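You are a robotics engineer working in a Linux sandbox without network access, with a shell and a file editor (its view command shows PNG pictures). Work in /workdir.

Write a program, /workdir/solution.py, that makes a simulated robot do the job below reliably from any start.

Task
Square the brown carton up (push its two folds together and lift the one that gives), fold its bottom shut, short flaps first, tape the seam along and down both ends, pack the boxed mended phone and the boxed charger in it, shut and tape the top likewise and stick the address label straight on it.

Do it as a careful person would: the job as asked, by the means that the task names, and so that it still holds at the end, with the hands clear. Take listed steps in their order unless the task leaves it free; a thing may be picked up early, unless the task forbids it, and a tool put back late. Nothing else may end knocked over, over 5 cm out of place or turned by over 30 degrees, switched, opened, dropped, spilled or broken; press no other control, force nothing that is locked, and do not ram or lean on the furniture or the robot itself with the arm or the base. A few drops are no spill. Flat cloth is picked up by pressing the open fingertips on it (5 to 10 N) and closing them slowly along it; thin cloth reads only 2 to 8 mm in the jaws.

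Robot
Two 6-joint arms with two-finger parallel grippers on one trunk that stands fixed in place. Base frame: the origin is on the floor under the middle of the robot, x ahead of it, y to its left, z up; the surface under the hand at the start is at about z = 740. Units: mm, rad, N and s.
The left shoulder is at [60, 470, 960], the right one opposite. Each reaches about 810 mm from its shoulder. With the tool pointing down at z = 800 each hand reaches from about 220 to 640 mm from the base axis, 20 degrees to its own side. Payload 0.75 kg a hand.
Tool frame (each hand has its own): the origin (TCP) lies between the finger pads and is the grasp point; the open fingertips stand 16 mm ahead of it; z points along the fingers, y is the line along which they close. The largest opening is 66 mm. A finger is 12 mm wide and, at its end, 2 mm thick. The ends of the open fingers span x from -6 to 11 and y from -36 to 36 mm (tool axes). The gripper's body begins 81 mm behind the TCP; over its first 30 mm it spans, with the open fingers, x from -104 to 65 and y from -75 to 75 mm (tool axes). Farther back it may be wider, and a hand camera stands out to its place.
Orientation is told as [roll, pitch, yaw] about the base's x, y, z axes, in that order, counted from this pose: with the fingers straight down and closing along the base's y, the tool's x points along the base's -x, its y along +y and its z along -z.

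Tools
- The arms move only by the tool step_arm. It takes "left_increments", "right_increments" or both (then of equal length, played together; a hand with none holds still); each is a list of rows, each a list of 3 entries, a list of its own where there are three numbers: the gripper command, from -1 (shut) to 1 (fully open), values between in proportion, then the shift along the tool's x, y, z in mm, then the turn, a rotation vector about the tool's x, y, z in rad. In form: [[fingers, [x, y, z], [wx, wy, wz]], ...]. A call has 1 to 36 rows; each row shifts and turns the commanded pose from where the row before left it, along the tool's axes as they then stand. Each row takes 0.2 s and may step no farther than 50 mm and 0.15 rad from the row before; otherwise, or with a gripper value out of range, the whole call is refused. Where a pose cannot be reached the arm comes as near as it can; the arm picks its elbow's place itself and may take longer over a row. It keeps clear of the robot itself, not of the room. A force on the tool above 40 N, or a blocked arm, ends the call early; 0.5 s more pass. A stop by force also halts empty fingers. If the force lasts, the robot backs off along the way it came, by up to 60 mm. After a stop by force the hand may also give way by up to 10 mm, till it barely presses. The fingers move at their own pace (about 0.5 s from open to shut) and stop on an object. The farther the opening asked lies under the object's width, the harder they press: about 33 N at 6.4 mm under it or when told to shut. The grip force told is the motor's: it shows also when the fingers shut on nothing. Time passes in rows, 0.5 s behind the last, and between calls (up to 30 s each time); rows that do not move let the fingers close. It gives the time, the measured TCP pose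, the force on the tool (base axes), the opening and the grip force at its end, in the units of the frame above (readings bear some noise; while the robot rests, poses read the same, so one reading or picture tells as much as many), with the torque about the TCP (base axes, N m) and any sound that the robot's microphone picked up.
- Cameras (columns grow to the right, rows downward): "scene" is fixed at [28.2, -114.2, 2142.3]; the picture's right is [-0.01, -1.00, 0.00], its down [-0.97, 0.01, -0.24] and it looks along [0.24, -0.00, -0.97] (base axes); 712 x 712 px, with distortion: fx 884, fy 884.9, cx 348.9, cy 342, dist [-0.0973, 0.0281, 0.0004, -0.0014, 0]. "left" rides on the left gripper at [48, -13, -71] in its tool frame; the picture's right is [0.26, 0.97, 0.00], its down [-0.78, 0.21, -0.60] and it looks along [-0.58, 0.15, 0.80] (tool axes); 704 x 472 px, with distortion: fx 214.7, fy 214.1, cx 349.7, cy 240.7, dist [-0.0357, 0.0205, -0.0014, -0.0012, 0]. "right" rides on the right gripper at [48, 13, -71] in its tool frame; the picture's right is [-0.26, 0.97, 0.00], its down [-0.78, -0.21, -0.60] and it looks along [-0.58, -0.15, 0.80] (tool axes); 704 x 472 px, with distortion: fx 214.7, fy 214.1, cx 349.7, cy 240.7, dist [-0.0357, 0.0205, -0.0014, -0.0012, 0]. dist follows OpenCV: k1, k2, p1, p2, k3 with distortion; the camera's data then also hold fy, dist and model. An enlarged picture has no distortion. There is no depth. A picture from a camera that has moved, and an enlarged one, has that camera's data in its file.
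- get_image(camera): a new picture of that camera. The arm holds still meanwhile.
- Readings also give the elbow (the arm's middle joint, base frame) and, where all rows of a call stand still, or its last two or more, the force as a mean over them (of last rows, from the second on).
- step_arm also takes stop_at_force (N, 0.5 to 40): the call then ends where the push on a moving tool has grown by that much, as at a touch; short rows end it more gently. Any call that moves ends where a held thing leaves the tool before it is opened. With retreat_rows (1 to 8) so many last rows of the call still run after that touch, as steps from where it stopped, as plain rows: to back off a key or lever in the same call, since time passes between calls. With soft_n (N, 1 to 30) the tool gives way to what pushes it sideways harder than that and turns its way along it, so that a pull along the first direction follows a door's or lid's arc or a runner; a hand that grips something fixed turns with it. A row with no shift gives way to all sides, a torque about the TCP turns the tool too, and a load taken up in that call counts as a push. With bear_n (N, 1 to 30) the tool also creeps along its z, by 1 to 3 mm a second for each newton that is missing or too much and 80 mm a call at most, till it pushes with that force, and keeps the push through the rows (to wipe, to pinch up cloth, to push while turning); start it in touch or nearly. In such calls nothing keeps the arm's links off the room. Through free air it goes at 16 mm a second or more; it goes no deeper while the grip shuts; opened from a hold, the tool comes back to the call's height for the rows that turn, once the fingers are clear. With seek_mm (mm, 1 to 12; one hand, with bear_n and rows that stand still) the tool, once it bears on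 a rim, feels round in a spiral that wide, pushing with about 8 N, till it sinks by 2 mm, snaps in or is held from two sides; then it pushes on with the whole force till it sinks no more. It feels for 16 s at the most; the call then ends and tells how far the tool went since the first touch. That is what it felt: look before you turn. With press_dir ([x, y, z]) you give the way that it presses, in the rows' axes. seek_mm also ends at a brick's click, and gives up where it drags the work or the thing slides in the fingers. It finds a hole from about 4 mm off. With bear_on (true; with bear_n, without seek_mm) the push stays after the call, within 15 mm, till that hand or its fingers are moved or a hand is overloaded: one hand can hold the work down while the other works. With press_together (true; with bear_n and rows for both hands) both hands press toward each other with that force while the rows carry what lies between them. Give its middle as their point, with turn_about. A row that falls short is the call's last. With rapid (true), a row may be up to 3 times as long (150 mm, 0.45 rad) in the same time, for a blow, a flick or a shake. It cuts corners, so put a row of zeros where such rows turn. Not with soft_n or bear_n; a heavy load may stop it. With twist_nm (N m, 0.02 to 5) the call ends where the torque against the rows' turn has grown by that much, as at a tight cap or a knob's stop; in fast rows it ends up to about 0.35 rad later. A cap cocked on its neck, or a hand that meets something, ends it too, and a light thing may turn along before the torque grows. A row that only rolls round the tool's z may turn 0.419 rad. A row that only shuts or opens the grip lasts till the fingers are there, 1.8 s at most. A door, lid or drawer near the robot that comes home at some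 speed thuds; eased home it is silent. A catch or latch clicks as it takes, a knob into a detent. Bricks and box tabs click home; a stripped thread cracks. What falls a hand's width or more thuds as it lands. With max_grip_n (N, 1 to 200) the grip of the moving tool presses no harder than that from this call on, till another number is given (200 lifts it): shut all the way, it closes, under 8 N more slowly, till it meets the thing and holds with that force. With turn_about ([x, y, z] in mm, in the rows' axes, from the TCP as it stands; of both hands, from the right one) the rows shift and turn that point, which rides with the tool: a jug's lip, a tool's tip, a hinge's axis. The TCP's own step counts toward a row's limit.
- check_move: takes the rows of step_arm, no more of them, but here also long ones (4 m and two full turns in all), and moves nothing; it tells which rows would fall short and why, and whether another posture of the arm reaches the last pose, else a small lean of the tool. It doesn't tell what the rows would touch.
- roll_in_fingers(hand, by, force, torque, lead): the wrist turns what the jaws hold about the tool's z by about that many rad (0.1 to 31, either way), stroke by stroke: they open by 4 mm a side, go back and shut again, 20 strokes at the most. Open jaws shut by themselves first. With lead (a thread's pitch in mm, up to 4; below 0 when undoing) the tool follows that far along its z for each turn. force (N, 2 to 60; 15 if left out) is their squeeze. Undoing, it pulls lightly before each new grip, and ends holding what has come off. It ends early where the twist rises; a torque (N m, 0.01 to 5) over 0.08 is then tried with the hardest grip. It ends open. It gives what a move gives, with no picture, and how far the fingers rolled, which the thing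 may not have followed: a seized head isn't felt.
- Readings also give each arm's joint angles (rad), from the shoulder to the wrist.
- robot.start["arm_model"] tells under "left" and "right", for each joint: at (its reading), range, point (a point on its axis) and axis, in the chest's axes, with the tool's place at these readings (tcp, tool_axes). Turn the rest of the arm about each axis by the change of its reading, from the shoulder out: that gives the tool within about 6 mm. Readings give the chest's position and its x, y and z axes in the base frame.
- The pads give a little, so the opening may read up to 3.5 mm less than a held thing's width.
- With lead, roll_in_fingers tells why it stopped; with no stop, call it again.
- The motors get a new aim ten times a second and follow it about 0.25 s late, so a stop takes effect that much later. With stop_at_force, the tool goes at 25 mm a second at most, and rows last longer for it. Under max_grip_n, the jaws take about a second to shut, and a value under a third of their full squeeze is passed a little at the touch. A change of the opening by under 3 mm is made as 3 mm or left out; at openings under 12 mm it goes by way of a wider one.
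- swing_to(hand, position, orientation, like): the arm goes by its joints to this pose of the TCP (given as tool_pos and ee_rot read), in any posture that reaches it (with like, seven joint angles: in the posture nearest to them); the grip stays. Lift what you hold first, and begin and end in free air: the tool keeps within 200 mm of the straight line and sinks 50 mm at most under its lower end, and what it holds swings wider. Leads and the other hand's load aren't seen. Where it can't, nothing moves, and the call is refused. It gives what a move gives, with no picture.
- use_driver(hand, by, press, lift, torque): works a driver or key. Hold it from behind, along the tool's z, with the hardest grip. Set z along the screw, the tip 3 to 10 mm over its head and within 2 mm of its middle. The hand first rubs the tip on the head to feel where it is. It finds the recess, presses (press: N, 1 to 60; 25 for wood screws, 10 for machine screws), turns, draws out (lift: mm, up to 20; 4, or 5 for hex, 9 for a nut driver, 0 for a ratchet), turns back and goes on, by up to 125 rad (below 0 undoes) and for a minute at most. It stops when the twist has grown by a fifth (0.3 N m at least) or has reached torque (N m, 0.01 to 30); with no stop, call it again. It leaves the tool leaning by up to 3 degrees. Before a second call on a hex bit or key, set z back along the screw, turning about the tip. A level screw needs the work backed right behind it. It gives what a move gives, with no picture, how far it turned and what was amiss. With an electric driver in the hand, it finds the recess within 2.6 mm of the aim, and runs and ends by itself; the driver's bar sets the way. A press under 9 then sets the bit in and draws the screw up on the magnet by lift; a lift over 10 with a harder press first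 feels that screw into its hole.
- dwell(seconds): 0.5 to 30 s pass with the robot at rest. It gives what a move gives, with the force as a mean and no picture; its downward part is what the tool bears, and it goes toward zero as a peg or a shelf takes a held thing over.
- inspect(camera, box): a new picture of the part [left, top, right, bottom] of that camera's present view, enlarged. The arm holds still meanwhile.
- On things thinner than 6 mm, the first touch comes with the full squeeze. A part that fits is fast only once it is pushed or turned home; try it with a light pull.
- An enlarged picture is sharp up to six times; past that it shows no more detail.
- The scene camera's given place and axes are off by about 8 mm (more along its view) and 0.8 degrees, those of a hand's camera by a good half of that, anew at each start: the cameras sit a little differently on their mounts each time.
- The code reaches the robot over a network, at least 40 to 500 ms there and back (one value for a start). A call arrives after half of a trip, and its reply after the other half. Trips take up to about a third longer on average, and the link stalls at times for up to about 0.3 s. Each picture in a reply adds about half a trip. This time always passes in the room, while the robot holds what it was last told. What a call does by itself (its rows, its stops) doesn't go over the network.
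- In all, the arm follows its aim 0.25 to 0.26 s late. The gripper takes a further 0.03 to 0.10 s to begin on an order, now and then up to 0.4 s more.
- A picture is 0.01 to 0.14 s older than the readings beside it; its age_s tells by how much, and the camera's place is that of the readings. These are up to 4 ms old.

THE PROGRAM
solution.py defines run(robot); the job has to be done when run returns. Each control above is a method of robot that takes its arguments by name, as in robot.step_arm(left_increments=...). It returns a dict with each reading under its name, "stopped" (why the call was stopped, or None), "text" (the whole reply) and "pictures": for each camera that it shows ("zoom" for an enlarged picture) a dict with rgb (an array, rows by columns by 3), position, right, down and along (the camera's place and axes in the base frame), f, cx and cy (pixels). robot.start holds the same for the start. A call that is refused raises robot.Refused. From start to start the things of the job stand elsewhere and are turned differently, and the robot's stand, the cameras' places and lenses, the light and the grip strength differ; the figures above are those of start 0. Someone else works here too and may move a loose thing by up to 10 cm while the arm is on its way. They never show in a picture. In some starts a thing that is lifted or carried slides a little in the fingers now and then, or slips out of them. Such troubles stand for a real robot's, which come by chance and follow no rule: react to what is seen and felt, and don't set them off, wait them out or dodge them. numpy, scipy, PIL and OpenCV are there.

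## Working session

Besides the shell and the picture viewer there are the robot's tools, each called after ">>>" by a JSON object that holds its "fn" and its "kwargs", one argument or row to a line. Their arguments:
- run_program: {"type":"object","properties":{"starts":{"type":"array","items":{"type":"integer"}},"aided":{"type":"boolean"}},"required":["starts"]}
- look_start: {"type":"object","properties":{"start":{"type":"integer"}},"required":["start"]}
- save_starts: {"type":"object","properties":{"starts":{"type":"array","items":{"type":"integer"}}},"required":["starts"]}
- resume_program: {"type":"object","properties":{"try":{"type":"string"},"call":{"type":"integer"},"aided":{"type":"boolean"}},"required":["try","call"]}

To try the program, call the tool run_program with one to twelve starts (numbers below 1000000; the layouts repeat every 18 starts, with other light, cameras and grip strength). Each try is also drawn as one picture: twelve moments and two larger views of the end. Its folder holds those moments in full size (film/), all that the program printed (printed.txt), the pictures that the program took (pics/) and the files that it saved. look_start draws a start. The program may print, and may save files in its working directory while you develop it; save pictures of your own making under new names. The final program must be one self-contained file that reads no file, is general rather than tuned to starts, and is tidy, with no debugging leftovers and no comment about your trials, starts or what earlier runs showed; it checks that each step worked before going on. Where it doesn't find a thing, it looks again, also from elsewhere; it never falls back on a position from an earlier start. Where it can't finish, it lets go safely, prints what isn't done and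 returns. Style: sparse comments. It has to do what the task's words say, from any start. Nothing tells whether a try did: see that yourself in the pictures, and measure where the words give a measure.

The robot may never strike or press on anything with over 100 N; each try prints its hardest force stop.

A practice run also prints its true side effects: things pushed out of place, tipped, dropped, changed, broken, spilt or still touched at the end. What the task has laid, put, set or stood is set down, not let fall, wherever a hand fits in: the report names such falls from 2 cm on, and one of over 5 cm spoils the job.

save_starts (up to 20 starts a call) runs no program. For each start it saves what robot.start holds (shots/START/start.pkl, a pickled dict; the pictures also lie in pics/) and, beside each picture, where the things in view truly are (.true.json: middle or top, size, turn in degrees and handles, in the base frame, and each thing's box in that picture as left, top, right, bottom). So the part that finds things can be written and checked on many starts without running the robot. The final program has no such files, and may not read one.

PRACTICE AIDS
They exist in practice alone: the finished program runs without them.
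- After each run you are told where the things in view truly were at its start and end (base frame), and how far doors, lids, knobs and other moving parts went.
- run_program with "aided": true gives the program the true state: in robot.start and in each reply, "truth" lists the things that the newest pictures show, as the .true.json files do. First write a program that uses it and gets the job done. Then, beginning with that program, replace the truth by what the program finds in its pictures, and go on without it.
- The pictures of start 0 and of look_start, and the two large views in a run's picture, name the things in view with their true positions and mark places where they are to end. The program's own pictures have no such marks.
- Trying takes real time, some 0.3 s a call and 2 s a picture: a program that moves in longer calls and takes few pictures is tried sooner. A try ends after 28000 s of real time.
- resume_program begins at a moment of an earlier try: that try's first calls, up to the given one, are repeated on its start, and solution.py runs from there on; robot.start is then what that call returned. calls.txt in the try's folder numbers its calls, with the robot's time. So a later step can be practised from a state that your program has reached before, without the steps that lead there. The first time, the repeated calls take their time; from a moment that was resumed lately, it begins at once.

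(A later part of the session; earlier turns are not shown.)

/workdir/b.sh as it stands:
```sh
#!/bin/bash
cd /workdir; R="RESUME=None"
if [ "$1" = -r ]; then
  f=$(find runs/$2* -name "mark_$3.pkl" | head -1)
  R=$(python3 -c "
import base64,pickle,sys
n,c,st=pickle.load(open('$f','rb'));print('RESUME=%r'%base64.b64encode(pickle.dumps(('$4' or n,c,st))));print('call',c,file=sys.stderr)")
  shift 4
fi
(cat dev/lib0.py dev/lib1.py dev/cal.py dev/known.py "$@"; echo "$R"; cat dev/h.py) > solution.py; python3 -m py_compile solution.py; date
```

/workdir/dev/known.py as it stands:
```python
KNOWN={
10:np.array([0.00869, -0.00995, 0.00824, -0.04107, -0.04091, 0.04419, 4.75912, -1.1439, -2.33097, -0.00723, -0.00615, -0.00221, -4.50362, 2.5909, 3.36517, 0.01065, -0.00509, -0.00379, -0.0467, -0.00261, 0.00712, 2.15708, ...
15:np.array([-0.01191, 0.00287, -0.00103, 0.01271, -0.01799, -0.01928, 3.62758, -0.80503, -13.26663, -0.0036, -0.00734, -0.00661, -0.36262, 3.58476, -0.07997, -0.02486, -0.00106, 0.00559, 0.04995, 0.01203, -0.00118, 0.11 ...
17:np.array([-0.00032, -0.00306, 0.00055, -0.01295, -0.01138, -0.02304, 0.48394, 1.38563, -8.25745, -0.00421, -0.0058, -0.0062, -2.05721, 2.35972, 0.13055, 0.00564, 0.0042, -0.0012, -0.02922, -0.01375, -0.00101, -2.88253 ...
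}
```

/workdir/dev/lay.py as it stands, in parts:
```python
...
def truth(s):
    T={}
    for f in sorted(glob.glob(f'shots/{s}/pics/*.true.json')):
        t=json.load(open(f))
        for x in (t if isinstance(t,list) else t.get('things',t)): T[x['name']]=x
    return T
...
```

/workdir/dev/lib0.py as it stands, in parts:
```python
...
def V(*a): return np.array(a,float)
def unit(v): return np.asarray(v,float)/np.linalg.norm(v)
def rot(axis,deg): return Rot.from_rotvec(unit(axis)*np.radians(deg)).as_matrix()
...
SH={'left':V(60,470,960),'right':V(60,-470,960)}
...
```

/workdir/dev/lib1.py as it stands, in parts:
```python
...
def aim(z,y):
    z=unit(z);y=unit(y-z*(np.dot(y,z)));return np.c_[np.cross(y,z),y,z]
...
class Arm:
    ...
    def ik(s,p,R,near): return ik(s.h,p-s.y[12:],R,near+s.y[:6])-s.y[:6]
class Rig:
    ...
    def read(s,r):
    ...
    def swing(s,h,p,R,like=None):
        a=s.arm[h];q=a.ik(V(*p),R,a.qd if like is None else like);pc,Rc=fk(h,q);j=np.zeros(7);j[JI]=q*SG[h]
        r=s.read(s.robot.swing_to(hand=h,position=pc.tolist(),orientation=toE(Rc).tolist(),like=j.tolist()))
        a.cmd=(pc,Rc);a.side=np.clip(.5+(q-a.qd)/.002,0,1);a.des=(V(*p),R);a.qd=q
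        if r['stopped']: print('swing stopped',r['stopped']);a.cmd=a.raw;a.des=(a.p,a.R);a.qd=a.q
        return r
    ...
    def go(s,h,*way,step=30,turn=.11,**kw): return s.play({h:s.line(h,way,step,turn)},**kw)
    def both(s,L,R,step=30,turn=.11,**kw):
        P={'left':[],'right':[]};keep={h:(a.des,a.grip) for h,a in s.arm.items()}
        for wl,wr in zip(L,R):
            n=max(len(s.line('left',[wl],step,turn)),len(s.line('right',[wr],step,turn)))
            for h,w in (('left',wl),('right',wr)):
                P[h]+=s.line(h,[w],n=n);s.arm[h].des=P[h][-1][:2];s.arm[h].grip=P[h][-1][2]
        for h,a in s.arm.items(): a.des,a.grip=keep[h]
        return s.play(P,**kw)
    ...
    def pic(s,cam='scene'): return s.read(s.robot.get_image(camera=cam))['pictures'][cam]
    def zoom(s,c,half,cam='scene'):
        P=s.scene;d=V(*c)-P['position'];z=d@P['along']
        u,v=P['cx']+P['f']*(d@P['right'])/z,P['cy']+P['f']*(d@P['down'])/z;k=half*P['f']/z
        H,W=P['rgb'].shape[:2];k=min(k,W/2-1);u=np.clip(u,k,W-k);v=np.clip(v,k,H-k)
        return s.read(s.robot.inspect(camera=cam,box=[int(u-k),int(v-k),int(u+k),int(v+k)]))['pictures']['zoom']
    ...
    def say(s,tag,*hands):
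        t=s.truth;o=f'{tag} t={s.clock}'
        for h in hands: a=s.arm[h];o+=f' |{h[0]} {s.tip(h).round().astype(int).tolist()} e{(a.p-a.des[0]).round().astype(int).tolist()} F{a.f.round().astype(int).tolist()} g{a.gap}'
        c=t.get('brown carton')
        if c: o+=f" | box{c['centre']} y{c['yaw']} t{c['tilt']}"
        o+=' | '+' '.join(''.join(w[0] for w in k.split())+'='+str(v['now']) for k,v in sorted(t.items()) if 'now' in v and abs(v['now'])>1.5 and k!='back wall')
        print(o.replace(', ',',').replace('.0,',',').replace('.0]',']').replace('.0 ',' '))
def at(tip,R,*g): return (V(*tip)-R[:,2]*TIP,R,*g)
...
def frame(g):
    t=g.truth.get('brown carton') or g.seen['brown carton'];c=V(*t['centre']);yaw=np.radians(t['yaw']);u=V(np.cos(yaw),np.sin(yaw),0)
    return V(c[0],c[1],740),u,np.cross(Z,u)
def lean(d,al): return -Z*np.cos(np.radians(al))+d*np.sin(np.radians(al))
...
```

View /workdir/runs/023_start17/film.png

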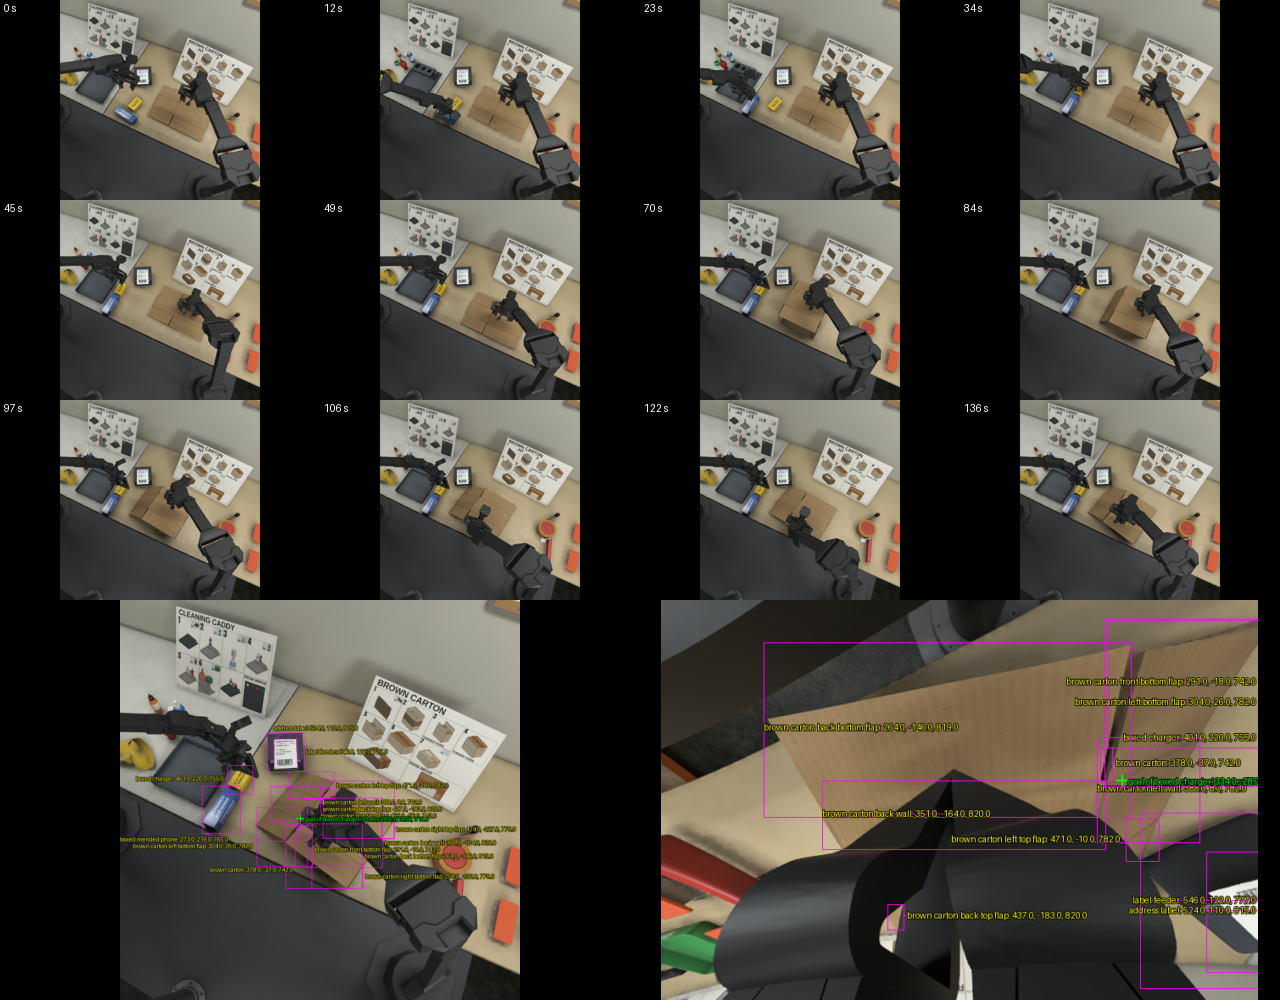

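```bash
cd /workdir && cat dev/lay.py dev/e9.py dev/off.py; ls runs/023_start17 runs/023_start17/film pics | head -80
```

```text
import json,glob,numpy as np,cv2,pickle
def truth(s):
    T={}
    for f in sorted(glob.glob(f'shots/{s}/pics/*.true.json')):
        t=json.load(open(f))
        for x in (t if isinstance(t,list) else t.get('things',t)): T[x['name']]=x
    return T
if __name__=='__main__':
    W=[]
    for s in range(18):
        T=truth(s);im=np.full((300,480,3),255,np.uint8)
        def px(p): return np.int32(np.c_[(600-p[:,1])/3,(950-p[:,0])/3])
        o=f'{s:2d}'
        for n,t in T.items():
            if 'size' not in t or 'centre' not in t: continue
            a=np.radians(t['yaw']);u=np.array([np.cos(a),np.sin(a)]);v=np.array([-u[1],u[0]]);c=np.array(t['centre'][:2]);sx,sy=t['size'][:2]
            if n=='brown carton': c=c+u*75;sx,sy=370,250
            P=np.array([c+u*i*sx/2+v*j*sy/2 for i,j in ((1,1),(1,-1),(-1,-1),(-1,1))])
            col={'brown carton':(0,80,160),'boxed mended phone':(255,0,0),'boxed charger':(0,200,220),'red tape gun':(0,0,255),'label feeder':(0,0,0),'address label':(0,160,0),'leaflet':(200,0,200)}.get(n)
            cv2.polylines(im,[px(P)],True,col or (160,160,160),1,cv2.LINE_AA)
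            if col and n!='address label': o+=f" {n.split()[-1][:4]} {t['centre'][0]:.0f},{t['centre'][1]:.0f},{t['yaw']:.0f}"
        for y in (470,-470): cv2.circle(im,tuple(px(np.array([[60,y]]))[0].tolist()),190,(200,200,200),1)
        cv2.line(im,(0,260),(480,260),(120,120,120));cv2.line(im,(200,0),(200,300),(220,220,220))
        cv2.putText(im,str(s),(5,20),0,.6,(0,0,0));cv2.rectangle(im,(0,0),(479,299),(0,0,0));W.append(im);print(o)
    cv2.imwrite('pics/lay.png',np.vstack([np.hstack(W[i:i+3]) for i in range(0,18,3)]))
def gsay(g,tag):
    t=g.truth.get('red tape gun');a=g.arm['right'];o=''
    if t:
        c=a.R.T@(V(*t['centre'])-a.p);h=a.R.T@(V(*t['handles'][0])-a.p);o=f"c{c} h{h} tilt{t['tilt']}"
    b=g.truth.get('brown carton')
    print(tag,g.clock,'e',(a.p-a.des[0]).round(),'er',np.degrees(rv(a.R@a.des[1].T)),'F',a.f,'T',a.t.round(2).tolist(),'g',a.gap,o,b and b['centre'])
def run(robot):
    g=Rig(robot);g.setcal(KNOWN[17])
    joints(g,{'left':PARK['left']});g.pic()
    d=rot(Z,10)@X;n=np.cross(Z,d);G=V(394,-521,769)-d*153.5-n*17;s0=48
    R=aim(lean(d,10),n);P=G+d*s0;E=G+d*307-Z*29
    g.swing('right',P+Z*100,R);g.go('right',(P+Z*30,),(P,),step=12);gsay(g,'at')
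    g.fingers('right',-1,max_grip_n=14);gsay(g,'shut');g.pic()
    for a,b in ((0,20),(20,40),(40,55)):
        g.go('right',*[(E+rot(n,f)@(P-E),aim(lean(d,10+25*f/55),n)) for f in np.linspace(a,b,6)[1:]],step=20);gsay(g,f'arc{b}')
    g.fingers('right',-1,max_grip_n=200);gsay(g,'hard')
    c,u,v=frame(g)
    def hold(roller,al):
        R=aim(lean(-u,al),-u);return (roller-R[:,2]*(295-s0)+R[:,1]*33.5,R)
    g.go('right',(g.arm['right'].des[0]+Z*50,),step=15);gsay(g,'lift')
    S=c+u*60+Z*(12.6+12)
    g.go('right',hold(S+Z*60+u*200,25),hold(S+Z*30,25),step=20);gsay(g,'over');g.pic('right');g.zoom(S,200)
    for dz in (5,0,-3,-6,-9):
        g.go('right',hold(S+Z*dz,25),step=5);gsay(g,f'dz{dz}')
    for k in (20,50,100):
        g.go('right',hold(S+Z*dz+u*k,25),step=5);gsay(g,f'k{k}')
    g.zoom(S,200)
    for k in (10,30,60):
        g.go('right',hold(S+Z*k+u*100,25),step=5);gsay(g,f'up{k}')
    g.zoom(S,200);g.pic('right')
import sys,glob
for f in ('lib0','lib1','cal','known'): exec(open(f'/workdir/dev/{f}.py').read())
from PIL import Image
def load(png):
    P=json.load(open(png[:-4]+'.json'));P['rgb']=np.array(Image.open(png).convert('RGB'));return P
def scam(png,x):
    c=Cam(load(png));c.c,c.R=corrected(c,'scene',None,x[30:]);return c
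def save(im,name='m'): Image.fromarray(im).save(f'/workdir/pics/{name}.png')
pics:
all0.png
all1.png
lay.png
m.png
m1.png

runs/023_start17:
calls.txt
film
film.png
mark_end.pkl
mark_flaps.pkl
mark_square.pkl
pics
printed.txt
solution.py

runs/023_start17/film:
00_0s.png
01_12s.png
02_23s.png
03_34s.png
04_45s.png
05_49s.png
06_70s.png
07_84s.png
08_97s.png
09_106s.png
10_122s.png
11_136s.png
```

View /workdir/start0/pics/000_scene.png

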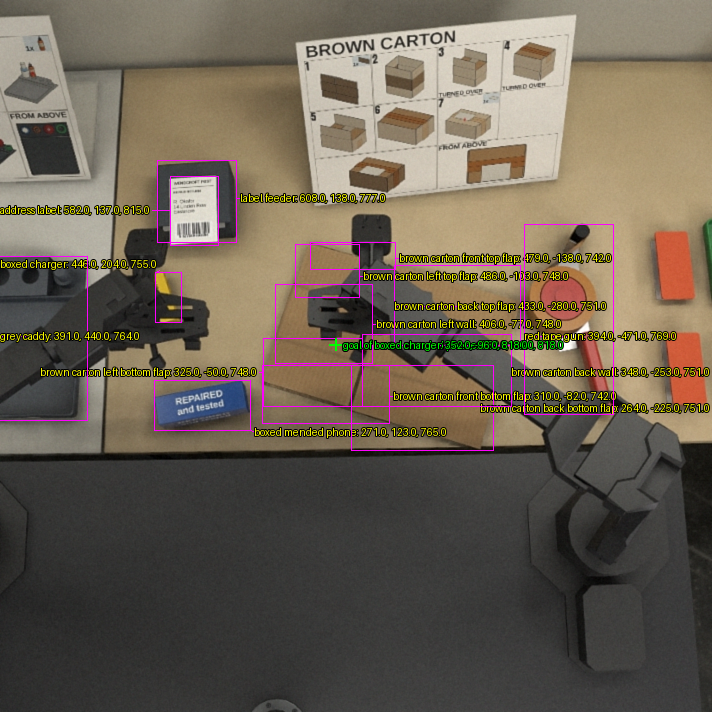

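```bash
cd /workdir && python3 dev/lay.py
```

```text
 0 cart 395,-110,-108 phon 271,123,-80 char 446,204,-162 feed 608,138,-88 gun 394,-471,10
 1 cart 366,-156,-73 phon 498,192,-75 char 375,31,-5 feed 635,112,-112 gun 444,-521,10
 2 cart 418,47,-93 phon 243,255,-87 char 432,240,-80 feed 559,265,-84
 3 cart 480,-30,-90 phon 381,276,-71 char 496,266,115 feed 641,205,-90
 4 cart 503,-60,-83 phon 348,245,93 char 381,102,89 feed 512,171,-81 gun 444,-471,10
 5 cart 355,-84,-102 phon 306,251,176 char 292,110,-80 feed 537,120,-79 gun 394,-471,10
 6 cart 404,-190,-90 phon 298,17,150 char 384,160,1 feed 541,55,-90 gun 394,-571,10 leaf 769,-285,-90
 7 cart 362,-165,-84 phon 337,72,77 char 447,110,86 gun 444,-521,10 feed 574,77,-94 leaf 771,-209,-85
 8 cart 353,-244,-78 phon 374,82,-164 char 289,-34,-26 gun 394,-571,10 feed 562,40,-95 leaf 746,-313,-98
 9 cart 378,-125,-92 phon 313,136,102 char 458,108,-138 gun 444,-471,10 leaf 745,-247,-92 feed 632,121,-68
10 cart 277,-137,-93 phon 286,149,159 char 272,44,-8 feed 510,111,-108 leaf 619,-195,-89
11 phon 310,161,-51 char 431,193,106 feed 541,105,-90
12 cart 431,-226,-98 phon 349,75,-94 char 478,-39,4 feed 628,25,-121 gun 444,-571,10
13 cart 360,-23,-78 phon 230,230,-100 char 354,252,47 feed 510,264,-112 gun 344,-371,10
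14 cart 313,-58,-101 phon 271,124,18 char 282,233,-43 feed 508,153,-122 leaf 662,-229,-94
15 cart 512,-139,-91 phon 450,66,14 char 419,203,89 feed 613,76,-85 gun 494,-521,10
16 cart 434,-3,-96 phon 260,162,-105 char 272,303,-68 feed 451,211,-78 leaf 699,-163,-92
17 cart 435,-138,-92 phon 252,91,-98 char 347,77,167 feed 546,122,-62 gun 394,-521,10 leaf 716,-282,-97
```

```bash
cd /workdir
cat > dev/s3.py <<'E'
def dwell(g,s): g.read(g.robot.dwell(seconds=s))
def square(g):
    g.pic();c,u,v=frame(g);A=c-u*110;a=g.arm['right']
    def to(f,*ps,step=8,**kw):
        P=[f(*p) for p in ps];g.both([p[0] for p in P],[p[1] for p in P],step=step,**kw)
    def arc(th): t=np.radians(th);return A+u*(220+150*np.cos(t))+Z*150*np.sin(t)
    def notch(th,pre,tl,tr):
        RR=aim(lean(-u,tr),-u)
        return at(A+u*(pre*.4-2),aim(lean(u,tl),-u),-1),at(arc(th)+Z*5-u*(pre*.6-2)+RR[:,1]*33,RR,1)
    l,r=notch(2,-20,28,12)
    g.both([(l[0]+Z*100,*l[1:]),(l[0]+Z*20,*l[1:])],[(r[0]+Z*60,*r[1:]),(r[0]+Z*20,*r[1:])])
    to(notch,(2,-20,28,12),(2,-4,28,12),step=6);to(notch,(2,14,28,12),(2,28,28,12),step=4)
    to(notch,(7,28,28,12),(14,28,28,14),(22,24,28,16),(30,20,28,16),(40,14,28,16),(50,10,30,16),(60,7,33,14),(70,6,38,12),(80,5,42,10),(88,5,45,8));g.say('88','left','right')
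    def P(th,press,tr=-12):
        RR=aim(lean(-u,tr),-u);return at(arc(th)-u*67+Z*(7.2-press)-RR[:,1]*33,RR,1)
    g.go('right',P(88,3,0),P(88,7,-5),P(88,8),step=4,turn=.04);g.say('top','left','right')
    l=g.arm['left'];g.go('left',(l.des[0]-u*20+Z*5,),(l.des[0]-u*120+Z*150,));g.say('left off','right');th=88
    g.go('right',*[P(t,8) for t in np.linspace(th,131,10)],step=8);g.say(f'to131','right')
    dwell(g,25);g.pic();g.say('held','right')
    g.go('right',*[P(t,3) for t in np.linspace(131,100,6)],step=8);g.say('  100','right')
    g.go('right',P(92,0),P(88,-15),step=5);g.say('  off','right')
    g.go('right',(a.des[0]+Z*60,))
    for s in (2,10): dwell(g,s);g.pic();g.say('rest')
def chuck(M,u,d,e,gap,tau=35):
    out=[]
    for s in (-1,1):
        z=-s*u*np.cos(np.radians(tau))-e*np.sin(np.radians(tau));R=aim(z,d)
        if R[:,0]@e>0: R=aim(z,-d)
        out.append(at(M+s*u*(113.6+gap+6*np.sin(np.radians(tau))),R,1))
    return out
def pair(g,P,**kw): return g.both([p[0] for p in P],[p[1] for p in P],**kw)
def stand(g):
    g.pic();c,u,v=frame(g);th=np.radians(g.truth['left wall']['now']);M=c+u*75*np.cos(th)+Z*78.6
    d=unit(v+Z);e=unit(Z-v);k=Z*15
    l,r=chuck(M+k,u,d,e,35)
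    for h,p in (('left',l),('right',r)):
        q=g.arm[h].ik(p[0]+Z*100,p[1],V(0,0,1,0,1,0));print(h,q.round(2).tolist())
        g.swing(h,p[0]+Z*100,p[1],like=q)
    pair(g,[chuck(M+k,u,d,e,35)]);g.say('pre','left','right')
    pair(g,[chuck(M+k,u,d,e,15),chuck(M+k,u,d,e,-5)],step=5);g.say('held','left','right')
    def P(a,h,gap=-5):
        Q=rot(u,-a);return chuck(V(M[0],M[1],740+h)+Q@k,u,Q@d,Q@e,gap)
    pair(g,[P(0,100),P(15,135),P(30,155),P(45,165)],step=15);g.pic();g.say('45','left','right')
    pair(g,[P(60,165),P(75,160),P(90,140)],step=15);g.pic();g.say('90','left','right')
    pair(g,[P(90,126)],step=5);g.say('down','left','right')
    pair(g,[P(90,126,10),P(90,126,40)],step=8);g.pic();g.say('free','left','right')
    pair(g,[P(90,300,100)]);g.pic();g.say('up','left','right');g.zoom(M,200)
    for k,t in g.truth.items(): print(k,t)
STEPS=[square,stand]
E
./b.sh -r 022 square square dev/s1.py dev/s3.py
```

```text
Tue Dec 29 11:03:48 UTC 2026call 28
```

>>> {"fn": "resume_program", "kwargs": {
  "try": "022_start17",
  "call": 28,
  "aided": true
}}

```text
start 17: the program ran to its end; ended at 151 s after 33 calls; force stops 1, the hardest at 40 N; side effects: none; picture: runs/024_start17/film.png
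truly, at the start (base frame, mm): brown carton middle [435.0, -138.0, 742.0], turned -92.0 degrees; boxed mended phone middle [252.0, 91.0, 765.0], turned -98.0 degrees; brown carton inside top [390.0, -136.0, 818.0], turned -92.0 degrees; boxed charger middle [347.0, 77.0, 755.0], turned 167.0 degrees; address label middle [523.0, 110.0, 815.0], turned -62.0 degrees; brown carton back wall middle [430.0, -288.0, 751.0], turned to 178.0 degrees (shut 90.0, open 0.0); brown carton back bottom flap middle [341.0, -285.0, 751.0], turned to 0.0 degrees (shut 90.0, open 0.0); brown carton back top flap middle [518.0, -291.0, 751.0], turned to 0.0 degrees (shut 90.0, open 0.0); brown carton front bottom flap middle [346.0, -135.0, 742.0], turned to 0.0 degrees (shut 90.0, open 0.0); brown carton left wall middle [436.0, -103.0, 748.0], turned to 2.0 degrees (shut 90.0, open 0.0); brown carton left bottom flap middle [351.0, -100.0, 748.0], turned to 0.0 degrees (shut 90.0, open 0.0); brown carton front top flap middle [523.0, -141.0, 742.0], turned to 0.0 degrees (shut 90.0, open 0.0); brown carton left top flap middle [521.0, -106.0, 748.0], turned to 0.0 degrees (shut 90.0, open 0.0); label feeder middle [546.0, 122.0, 777.0], turned -62.0 degrees; red tape gun middle [394.0, -521.0, 769.0], turned 10.0 degrees; leaflet middle [716.0, -282.0, 873.0], turned -97.0 degrees
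truly, at the end (base frame, mm): brown carton middle [371.0, -125.0, 742.0], turned -94.0 degrees; boxed mended phone middle [273.0, 216.0, 765.0], turned 0.0 degrees; boxed charger middle [401.0, 220.0, 755.0], turned 180.0 degrees; address label middle [524.0, 110.0, 815.0], turned -62.0 degrees; brown carton right wall middle [364.0, -236.0, 819.0], turned to 90.3 degrees (shut 90.0, open 0.0); brown carton right top flap middle [449.0, -240.0, 819.0], turned to 1.5 degrees (shut 90.0, open 0.0); brown carton left wall middle [378.0, -12.0, 819.0], turned to 90.3 degrees (shut 90.0, open 0.0); brown carton left top flap middle [463.0, -19.0, 819.0], turned to 1.5 degrees (shut 90.0, open 0.0); brown carton back wall middle [371.0, -124.0, 895.0], turned to 89.7 degrees (shut 90.0, open 0.0); brown carton right bottom flap middle [279.0, -230.0, 819.0], turned to 0.0 degrees (shut 90.0, open 0.0); brown carton back top flap middle [460.0, -129.0, 896.0], turned to -0.2 degrees (shut 90.0, open 0.0); brown carton left bottom flap middle [293.0, -7.0, 819.0], turned to 0.0 degrees (shut 90.0, open 0.0); brown carton back bottom flap middle [282.0, -118.0, 895.0], turned to 0.0 degrees (shut 90.0, open 0.0); label feeder middle [546.0, 122.0, 777.0], turned -62.0 degrees; red tape gun middle [394.0, -521.0, 769.0], turned 10.0 degrees; brown carton front top flap middle [460.0, -130.0, 742.0], turned to 0.8 degrees (shut 90.0, open 0.0)
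truly, parts that move: brown carton back wall turns from 90 (shut) to 0 (open) degrees: 178 at the start, 45.1 to 178 on the way, 89.7 at the end; brown carton back bottom flap turns from 90 (shut) to 0 (open) degrees: 0 at the start, 0 to 0 on the way, 0 at the end; brown carton back top flap turns from 90 (shut) to 0 (open) degrees: 0 at the start, -0.2 to 0 on the way, -0.2 at the end; brown carton front bottom flap turns from 90 (shut) to 0 (open) degrees: 0 at the start, 0 to 0.6 on the way, 0.6 at the end; brown carton left wall turns from 90 (shut) to 0 (open) degrees: 2 at the start, 2 to 134.9 on the way, 90.3 at the end; brown carton left bottom flap turns from 90 (shut) to 0 (open) degrees: 0 at the start, 0 to 0 on the way, 0 at the end; brown carton front top flap turns from 90 (shut) to 0 (open) degrees: 0 at the start, 0 to 5.2 on the way, 0.8 at the end; brown carton left top flap turns from 90 (shut) to 0 (open) degrees: 0 at the start, 0 to 2.7 on the way, 1.5 at the end
 [364.0, -234.0, 743.0], 'now': 90.3, 'shut_open': [90.0, 0.0]}
right top flap {'name': 'brown carton right top flap', 'centre': [449.0, -240.0, 819.0], 'handles': [[479.0, -241.0, 818.0]], 'moves': 'turns', 'axis': [0.0, 0.01, 1.0], 'pivot': [411.0, -239.0, 819.0], 'now': 1.5, 'shut_open': [90.0, 0.0]}
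left wall {'name': 'brown carton left wall', 'centre': [378.0, -12.0, 819.0], 'moves': 'turns', 'axis': [-1.0, 0.06, 0.0], 'pivot': [378.0, -14.0, 894.0], 'now': 90.3, 'shut_open': [90.0, 0.0]}
left top flap {'name': 'brown carton left top flap', 'centre': [463.0, -19.0, 819.0], 'handles': [[492.0, -21.0, 819.0]], 'moves': 'turns', 'axis': [0.0, -0.01, -1.0], 'pivot': [425.0, -15.0, 819.0], 'now': 1.5, 'shut_open': [90.0, 0.0]}
back wall {'name': 'brown carton back wall', 'centre': [371.0, -124.0, 895.0], 'moves': 'turns', 'axis': [-1.0, 0.06, 0.0], 'pivot': [364.0, -233.0, 893.0], 'now': 89.7, 'shut_open': [90.0, 0.0]}
right bottom flap {'name': 'brown carton right bottom flap', 'centre': [279.0, -230.0, 819.0], 'handles': [[249.0, -229.0, 795.0]], 'moves': 'turns', 'axis': [0.0, -0.01, -1.0], 'pivot': [317.0, -233.0, 819.0], 'now': 0.0, 'shut_open': [90.0, 0.0]}
back top flap {'name': 'brown carton back top flap', 'centre': [460.0, -129.0, 896.0], 'handles': [[489.0, -131.0, 896.0]], 'moves': 'turns', 'axis': [0.06, 1.0, 0.0], 'pivot': [422.0, -127.0, 895.0], 'now': -0.2, 'shut_open': [90.0, 0.0]}
left bottom flap {'name': 'brown carton left bottom flap', 'centre': [293.0, -7.0, 819.0], 'handles': [[264.0, -5.0, 843.0]], 'moves': 'turns', 'axis': [0.0, 0.01, 1.0], 'pivot': [331.0, -9.0, 819.0], 'now': 0.0, 'shut_open': [90.0, 0.0]}
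back bottom flap {'name': 'brown carton back bottom flap', 'centre': [282.0, -118.0, 895.0], 'handles': [[250.0, -152.0, 895.0]], 'moves': 'turns', 'axis': [-0.06, -1.0, 0.0], 'pivot': [321.0, -120.0, 895.0], 'now': 0.0, 'shut_open': [90.0, 0.0]}
label feeder {'name': 'label feeder', 'centre': [546.0, 122.0, 777.0], 'size': [120.0, 118.0, 75.0], 'yaw': -62.0, 'tilt': 0, 'foot_top_z': [740.0, 815.0]}
red tape gun {'name': 'red tape gun', 'centre': [394.0, -521.0, 769.0], 'size': [307.0, 125.0, 58.0], 'yaw': 10.0, 'tilt': 0, 'foot_top_z': [740.0, 798.0], 'handles': [[305.0, -554.0, 769.0]]}
front top flap {'name': 'brown carton front top flap', 'centre': [460.0, -130.0, 742.0], 'handles': [[489.0, -132.0, 743.0]], 'moves': 'turns', 'axis': [-0.06, -1.0, 0.0], 'pivot': [422.0, -128.0, 742.0], 'now': 0.8, 'shut_open': [90.0, 0.0]}
```

```bash
cd /workdir && head -c 3500 runs/024_start17/printed.txt; cat runs/024_start17/calls.txt | tail -16 | cut -c1-200
```

```text
88 t=64.3 |l [377,-11,748] e[4,-2,8] F[-1,0,9] g0 |r [371,-203,900] e[2,-2,0] F[-4,-6,-1] g66 | box[373,-123,747] y-91 t2 | lw=91.0
top t=67.4 |l [377,-10,747] e[4,-1,7] F[1,0,8] g0 |r [372,-197,906] e[3,2,10] F[-3,-5,10] g65.5 | box[373,-123,745] y-91 t2 | lw=92.2
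left off t=69.8 |r [372,-197,904] e[2,2,8] F[-3,-4,8] g65.6 | box[373,-122,742] y-91 t0 | lw=89.8
to131 t=74.5 |r [371,-95,863] e[0,1,3] F[-5,-7,2] g65.8 | box[369,-125,742] y-92 t0 | ltf=2.6 lw=133.8
held t=100.4 |r [371,-94,861] e[0,2,1] F[-1,-1,2] g65.9 | box[368,-125,742] y-93 t0 | ltf=2.7 lw=134.9 rw=134.9
  100 t=105 |r [371,-167,901] e[1,1,2] F[4,6,1] g66 | box[371,-127,742] y-93 t0 | lw=101.8 rw=101.8
  off t=107.8 |r [370,-200,919] e[0,-1,0] F[6,6,0] g66 | box[371,-127,742] y-93 t0 | lw=92.4 rw=92.4
rest t=111.9 | box[371,-127,742] y-93 t0 | lw=92.4 rw=92.4
rest t=123.2 | box[371,-127,742] y-93 t0 | lw=92.4 rw=92.4
left [-0.83, 0.29, 2.05, 0.79, -0.44, 0.33]
right [0.08, -0.08, 2.59, -1.31, -0.87, -0.21]
pre t=132.9 |l [379,29,835] e[-1,1,1] F[-3,4,3] g65.8 |r [364,-276,835] e[1,0,1] F[-3,0,4] g66 | box[371,-127,742] y-93 t0 | lw=92.4 rw=92.4
held t=135.8 |l [381,-9,831] e[4,2,-2] F[-2,7,3] g65.8 |r [365,-240,831] e[0,-4,-3] F[-3,-5,1] g66 | box[371,-125,742] y-93 t0 | lw=90.3 rw=90.3
45 t=138.9 |l [388,-13,915] e[0,0,-1] F[-6,4,0] g65.8 |r [375,-237,916] e[-1,-1,0] F[-4,0,0] g66 | box[371,-124,742] y-93 t0 | lw=89.7 rw=89.7
90 t=142 |l [406,-11,913] e[13,2,33] F[-5,12,18] g64 |r [393,-239,911] e[11,-3,31] F[-5,-8,30] g63.1 | box[371,-124,744] y-93 t2 | ftf=2.3 lw=90.4 rw=90.4
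STOP stopped in row 3 (right hand): the force on the tool passed its limit at 40 N (the readings are from after the stop); the commanded pose is now the measured one
down t=144.1 |l [413,-11,914] e[0,0,0] F[0,2,4] g65.3 |r [399,-239,911] e[0,0,0] F[0,-2,3] g65.4 | box[371,-124,746] y-93 t5 | ftf=5.2 ltf=2 lw=90.6 rtf=2.2 rw=90.6
free t=147.2 |l [392,33,862] e[-3,1,-4] F[7,-6,-3] g65.8 |r [374,-283,864] e[-4,-1,-2] F[5,0,-4] g66 | box[371,-125,742] y-94 t0 | lw=90.3 rw=90.3
IK right [ 380.6 -354.8 1046.5] [-0.14, 0.22, 1.73, -2.16, -1.85, 1.86]
up t=150 |l [396,90,1037] e[-2,-2,-3] F[-1,0,-4] g65.8 |r [374,-336,1029] e[-1,5,-11] F[1,1,-2] g66 | box[371,-125,742] y-94 t0 | lw=90.3 rw=90.3
brown carton {'name': 'brown carton', 'centre': [371.0, -125.0, 742.0], 'size': [220.0, 101.0, 4.0], 'yaw': -94.0, 'tilt': 0, 'foot_top_z': [740.0, 743.0]}
boxed mended phone {'name': 'boxed mended phone', 'centre': [273.0, 216.0, 765.0], 'size': [140.0, 45.0, 50.0], 'yaw': 0.0, 'tilt': 0, 'foot_top_z': [740.0, 790.0]}
boxed charger {'name': 'boxed charger', 'centre': [401.0, 220.0, 755.0], 'size': [85.0, 50.0, 30.0], 'yaw': 180.0, 'tilt': 0, 'foot_top_z': [740.0, 770.0]}
address label {'name': 'address label', 'centre': [524.0, 110.0, 815.0], 'size': [76.0, 114.0, 0.0], 'yaw': -62.0, 'tilt': 0, 'foot_top_z': [814.0, 816.0]}
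right wall {'name': 'brown carton right wall', 'centre': [364.0, -236.0, 819.0], 'moves': 'turns', 'axis': [-1.0, 0.06, 0.0], 'pivot': [364.0, -234.0, 743.0], 'now': 90.3, 'shut_open': [90.0, 0.0]}
right top flap {'name': 'brown carton right top flap', 'centre': [449.0, -240.0, 819.0], 'handles': [[479.0, -241.0, 818.0]], 'moves': 'turns', 'axis': [0.0, 0.01, 1.0], 'pivot': [411.0, -239.0, 819.0], 'now': 1.5, 'shut_open': [90.0, 0.0]}
left wall {'name': 'brown carton left wall', 'centre': [378.0, -12.0, 819.0], 'moves': 'turns', 'axis': [-1.0, 0.06, 0.0], 'pivot': [378.0, -14.0, 894.0], 'now46 123.6 s get_image
47 124.1 s get_image
48 127.4 s swing_to
49 131.3 s swing_to
50 132.9 s step_arm
51 135.8 s step_arm
52 138.9 s step_arm
53 139.2 s get_image
54 142.0 s step_arm
55 142.4 s get_image
56 144.1 s step_arm
57 147.2 s step_arm
58 147.6 s get_image
59 150.0 s step_arm
60 150.4 s get_image
61 151.0 s inspect
```

View /workdir/runs/024_start17/film.png

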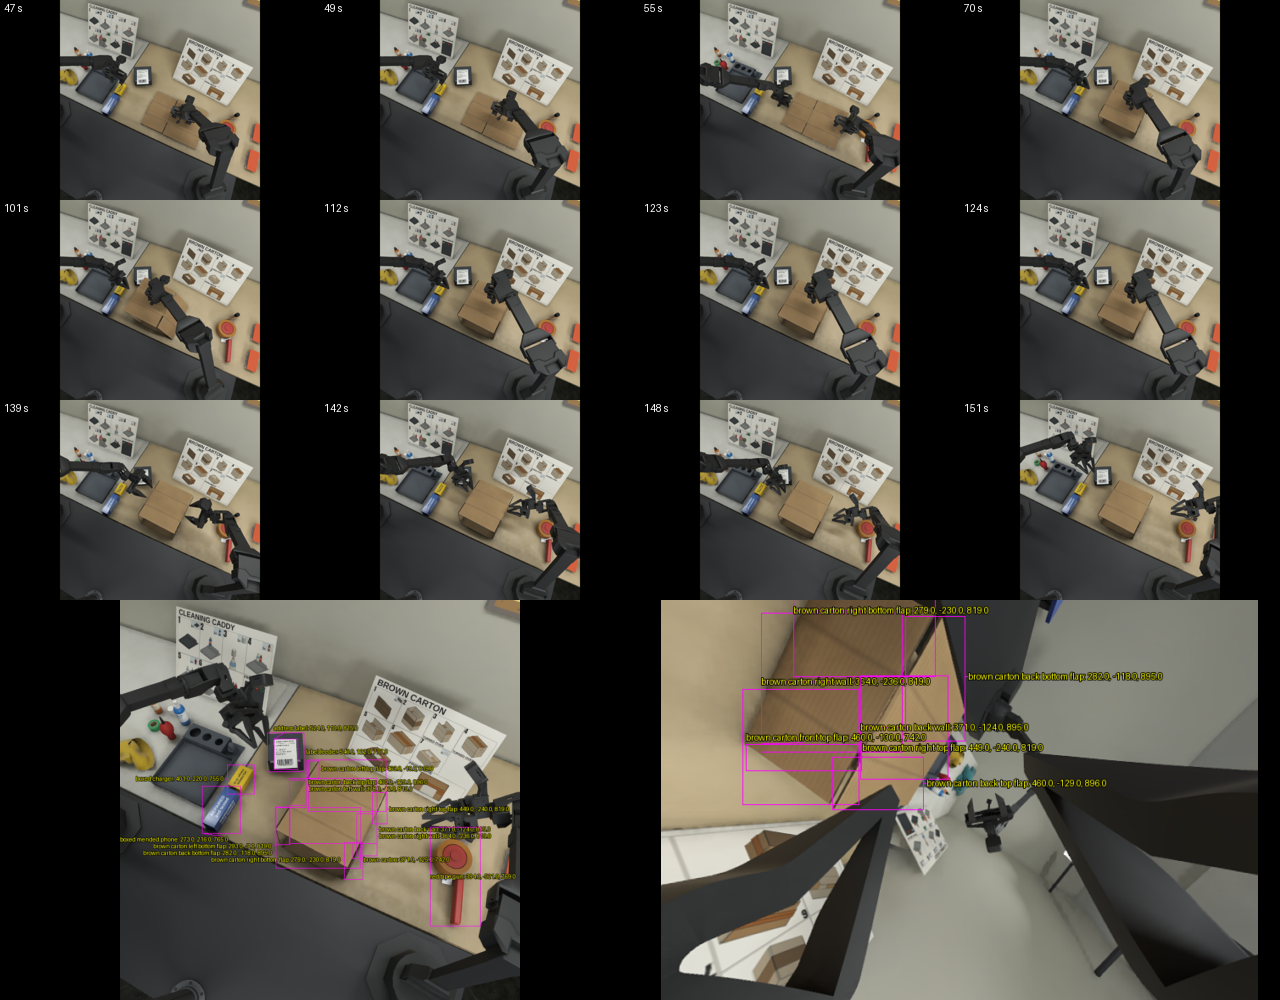

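```bash
cd /workdir
cat > dev/s4.py <<'E'
def stand(g):
    g.pic();c,u,v=frame(g);th=np.radians(g.truth['left wall']['now']);M=c+u*75*np.cos(th)+Z*78.6
    d=unit(v+Z);e=unit(Z-v);k=Z*5
    l,r=chuck(M+k,u,d,e,35)
    for h,p in (('left',l),('right',r)):
        q=g.arm[h].ik(p[0]+Z*100,p[1],V(0,0,1,0,1,0));print(h,q.round(2).tolist())
        g.swing(h,p[0]+Z*100,p[1],like=q)
    pair(g,[chuck(M+k,u,d,e,35)]);g.say('pre','left','right')
    pair(g,[chuck(M+k,u,d,e,5)],step=5);g.say('5','left','right')
    for gap in (-3,-6,-10):
        pair(g,[chuck(M+k,u,d,e,gap)],step=5);g.say(f'gap{gap}','left','right')
        for h in (10,20,0):
            pair(g,[chuck(M+k+Z*h,u,d,e,gap)],step=4);g.say(f'  h{h}','left','right')
STEPS=[stand]
E
./b.sh -r 024 stand stand dev/s1.py dev/s3.py dev/s4.py
```

```text
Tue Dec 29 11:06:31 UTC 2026call 46
```

>>> {"fn": "resume_program", "kwargs": {
  "try": "024_start17",
  "call": 46,
  "aided": true
}}

```text
start 17: the program ran to its end; ended at 154 s after 18 calls; force stops 0; side effects: ship carton right is still touched; ship carton left is still touched; picture: runs/025_start17/film.png
truly, at the start (base frame, mm): brown carton middle [435.0, -138.0, 742.0], turned -92.0 degrees; boxed mended phone middle [252.0, 91.0, 765.0], turned -98.0 degrees; brown carton inside top [390.0, -136.0, 818.0], turned -92.0 degrees; boxed charger middle [347.0, 77.0, 755.0], turned 167.0 degrees; address label middle [523.0, 110.0, 815.0], turned -62.0 degrees; brown carton back wall middle [430.0, -288.0, 751.0], turned to 178.0 degrees (shut 90.0, open 0.0); brown carton back bottom flap middle [341.0, -285.0, 751.0], turned to 0.0 degrees (shut 90.0, open 0.0); brown carton back top flap middle [518.0, -291.0, 751.0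], turned to 0.0 degrees (shut 90.0, open 0.0); brown carton front bottom flap middle [346.0, -135.0, 742.0], turned to 0.0 degrees (shut 90.0, open 0.0); brown carton left wall middle [436.0, -103.0, 748.0], turned to 2.0 degrees (shut 90.0, open 0.0); brown carton left bottom flap middle [351.0, -100.0, 748.0], turned to 0.0 degrees (shut 90.0, open 0.0); brown carton front top flap middle [523.0, -141.0, 742.0], turned to 0.0 degrees (shut 90.0, open 0.0); brown carton left top flap middle [521.0, -106.0, 748.0], turned to 0.0 degrees (shut 90.0, open 0.0); label feeder middle [546.0, 122.0, 777.0], turned -62.0 degrees; red tape gun middle [394.0, -521.0, 769.0], turned 10.0 degrees; leaflet middle [716.0, -282.0, 873.0], turned -97.0 degrees
truly, at the end (base frame, mm): brown carton middle [372.0, -124.0, 742.0], turned -94.0 degrees; boxed mended phone middle [273.0, 216.0, 765.0], turned 0.0 degrees; boxed charger middle [401.0, 220.0, 755.0], turned 180.0 degrees; address label middle [524.0, 110.0, 815.0], turned -62.0 degrees; brown carton left wall middle [381.0, -11.0, 819.0], turned to 91.4 degrees (shut 90.0, open 0.0); brown carton right wall middle [364.0, -234.0, 819.0], turned to 91.4 degrees (shut 90.0, open 0.0); brown carton left bottom flap middle [296.0, -4.0, 819.0], turned to 0.0 degrees (shut 90.0, open 0.0); brown carton right bottom flap middle [279.0, -227.0, 819.0], turned to 0.0 degrees (shut 90.0, open 0.0); brown carton right top flap middle [449.0, -240.0, 819.0], turned to 0.0 degrees (shut 90.0, open 0.0); brown carton left top flap middle [465.0, -18.0, 819.0], turned to 1.3 degrees (shut 90.0, open 0.0); brown carton back wall middle [373.0, -120.0, 895.0], turned to 88.6 degrees (shut 90.0, open 0.0); brown carton back bottom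 flap middle [284.0, -114.0, 895.0], turned to 0.0 degrees (shut 90.0, open 0.0); brown carton back top flap middle [461.0, -127.0, 896.0], turned to -0.2 degrees (shut 90.0, open 0.0); brown carton front bottom flap middle [284.0, -117.0, 742.0], turned to 0.4 degrees (shut 90.0, open 0.0); brown carton front top flap middle [461.0, -131.0, 742.0], turned to 0.0 degrees (shut 90.0, open 0.0); label feeder middle [546.0, 122.0, 777.0], turned -62.0 degrees
truly, parts that move: brown carton back wall turns from 90 (shut) to 0 (open) degrees: 178 at the start, 45.1 to 178 on the way, 88.6 at the end; brown carton back bottom flap turns from 90 (shut) to 0 (open) degrees: 0 at the start, 0 to 0 on the way, 0 at the end; brown carton back top flap turns from 90 (shut) to 0 (open) degrees: 0 at the start, -0.2 to 0 on the way, -0.2 at the end; brown carton front bottom flap turns from 90 (shut) to 0 (open) degrees: 0 at the start, 0 to 0.4 on the way, 0.4 at the end; brown carton left wall turns from 90 (shut) to 0 (open) degrees: 2 at the start, 2 to 134.9 on the way, 91.4 at the end; brown carton left bottom flap turns from 90 (shut) to 0 (open) degrees: 0 at the start, 0 to 0 on the way, 0 at the end; brown carton front top flap turns from 90 (shut) to 0 (open) degrees: 0 at the start, 0 to 0 on the way, 0 at the end; brown carton left top flap turns from 90 (shut) to 0 (open) degrees: 0 at the start, 0 to 2.7 on the way, 1.3 at the end
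left [-0.83, 0.32, 2.06, 0.74, -0.46, 0.38]
right [0.08, -0.04, 2.6, -1.27, -0.88, -0.27]
pre t=133.4 |l [379,28,825] e[0,0,1] F[-2,3,2] g65.8 |r [363,-276,825] e[0,0,1] F[-2,0,3] g66 | box[371,-127,742] y-93 t0 | lw=92.4 rw=92.4
5 t=135.7 |l [378,-2,823] e[0,0,-1] F[-3,4,4] g65.8 |r [364,-246,822] e[0,-1,-1] F[-3,-2,2] g66 | box[371,-127,742] y-93 t0 | lw=92.4 rw=92.4
gap-3 t=137 |l [377,-8,823] e[0,2,-1] F[-4,5,2] g65.8 |r [366,-239,822] e[1,-1,-1] F[-3,-2,2] g66 | box[371,-125,742] y-93 t0 | lw=90.5 rw=90.5
  h10 t=138.5 |l [378,-9,832] e[1,1,-2] F[3,-2,-5] g65.8 |r [364,-239,832] e[-2,-1,-1] F[2,-2,-6] g66 | box[371,-125,742] y-93 t0 | lw=90.5 rw=90.5
  h20 t=140 |l [377,-9,842] e[0,1,-2] F[4,-3,-4] g65.8 |r [363,-239,842] e[-2,-1,-2] F[3,-1,-6] g66 | box[371,-125,742] y-93 t0 | lw=90.6 rw=90.6
  h0 t=141.8 |l [378,-8,823] e[1,2,-1] F[-3,7,2] g65.8 |r [365,-239,824] e[0,-1,0] F[-2,-3,4] g66 | box[372,-124,742] y-93 t0 | lw=90.3 rw=90.3
gap-6 t=142.9 |l [380,-8,820] e[3,4,-3] F[-3,8,2] g65.8 |r [367,-239,821] e[2,-4,-3] F[-3,-6,2] g66 | box[372,-124,742] y-93 t0 | lw=90.2 rw=90.2
  h10 t=144.4 |l [379,-9,828] e[2,4,-6] F[4,1,-4] g65.8 |r [365,-239,831] e[-1,-4,-2] F[2,-5,-7] g66 | box[372,-124,742] y-93 t0 | lw=90.1 rw=90.1
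  h20 t=145.9 |l [379,-9,838] e[2,4,-5] F[4,2,-4] g65.8 |r [365,-239,841] e[-1,-4,-3] F[3,-6,-6] g66 | box[372,-124,742] y-93 t0 | lw=90 rw=90.0
  h0 t=147.7 |l [380,-7,821] e[3,6,-3] F[-3,11,3] g65.8 |r [367,-238,823] e[2,-3,-1] F[-4,-6,4] g66 | box[372,-124,742] y-93 t0 | lw=90.5 rw=90.5
gap-10 t=148.8 |l [381,-8,817] e[4,9,-6] F[-3,14,3] g65.8 |r [369,-238,820] e[3,-7,-3] F[-2,-12,2] g66 | box[372,-123,742] y-93 t0 | lw=90.1 rw=90.1
  h10 t=150.2 |l [382,-8,824] e[5,9,-10] F[4,7,-5] g65.8 |r [366,-237,828] e[1,-6,-5] F[2,-10,-6] g66 | box[372,-123,742] y-94 t0 | lw=90.2 rw=90.2
  h20 t=151.7 |l [382,-8,835] e[5,9,-9] F[4,6,-4] g65.8 |r [366,-238,838] e[0,-7,-5] F[3,-9,-6] g66 | box[372,-124,742] y-94 t0 | lw=90.5 rw=90.5
  h0 t=153.5 |l [384,-7,816] e[7,10,-7] F[-3,14,3] g65.8 |r [368,-237,822] e[2,-6,-2] F[-3,-11,4] g66 | box[372,-124,742] y-94 t0 | lw=91.4 rw=91.4
```

```bash
cd /workdir && cat > dev/s4.py <<'E'
def stand(g):
    for tag,tau,tx,grip,flip in (('t0',0,0,1,0),('t15',15,0,1,0),('t30',30,0,1,0),('shut0',0,0,-1,0),('shut30',30,0,-1,0),('shutx30',0,30,-1,0)):
        g.pic();c,u,v=frame(g);M=c+Z*130
        def P(gap,h=0):
            out=[]
            for s in (-1,1):
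                z=-s*u*np.cos(np.radians(tau))-Z*np.sin(np.radians(tau));R=aim(z,v)
                if R[2,0]>0: R=aim(z,-v)
                R=rot(Z,s*-tx)@R
                out.append(at(M+Z*h+s*u*(113.6+gap+6*np.sin(np.radians(tau))),R,grip))
            return out
        if tag=='t0':
            for h,p in zip(SH,P(35,100)):
                q=g.arm[h].ik(p[0],p[1],V(0,0,1,0,1,0));print(h,q.round(2).tolist());g.swing(h,p[0],p[1],like=q)
        pair(g,[P(35),P(5)],step=10)
        pair(g,[P(-7)],step=5);g.say(tag,'left','right')
        pair(g,[P(-7,15)],step=4);g.say('  up','left','right')
        pair(g,[P(-7,0),P(30,0)],step=4)
STEPS=[stand]
E
./b.sh -r 024 stand stand dev/s1.py dev/s3.py dev/s4.py
```

```text
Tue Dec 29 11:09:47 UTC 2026call 46
```

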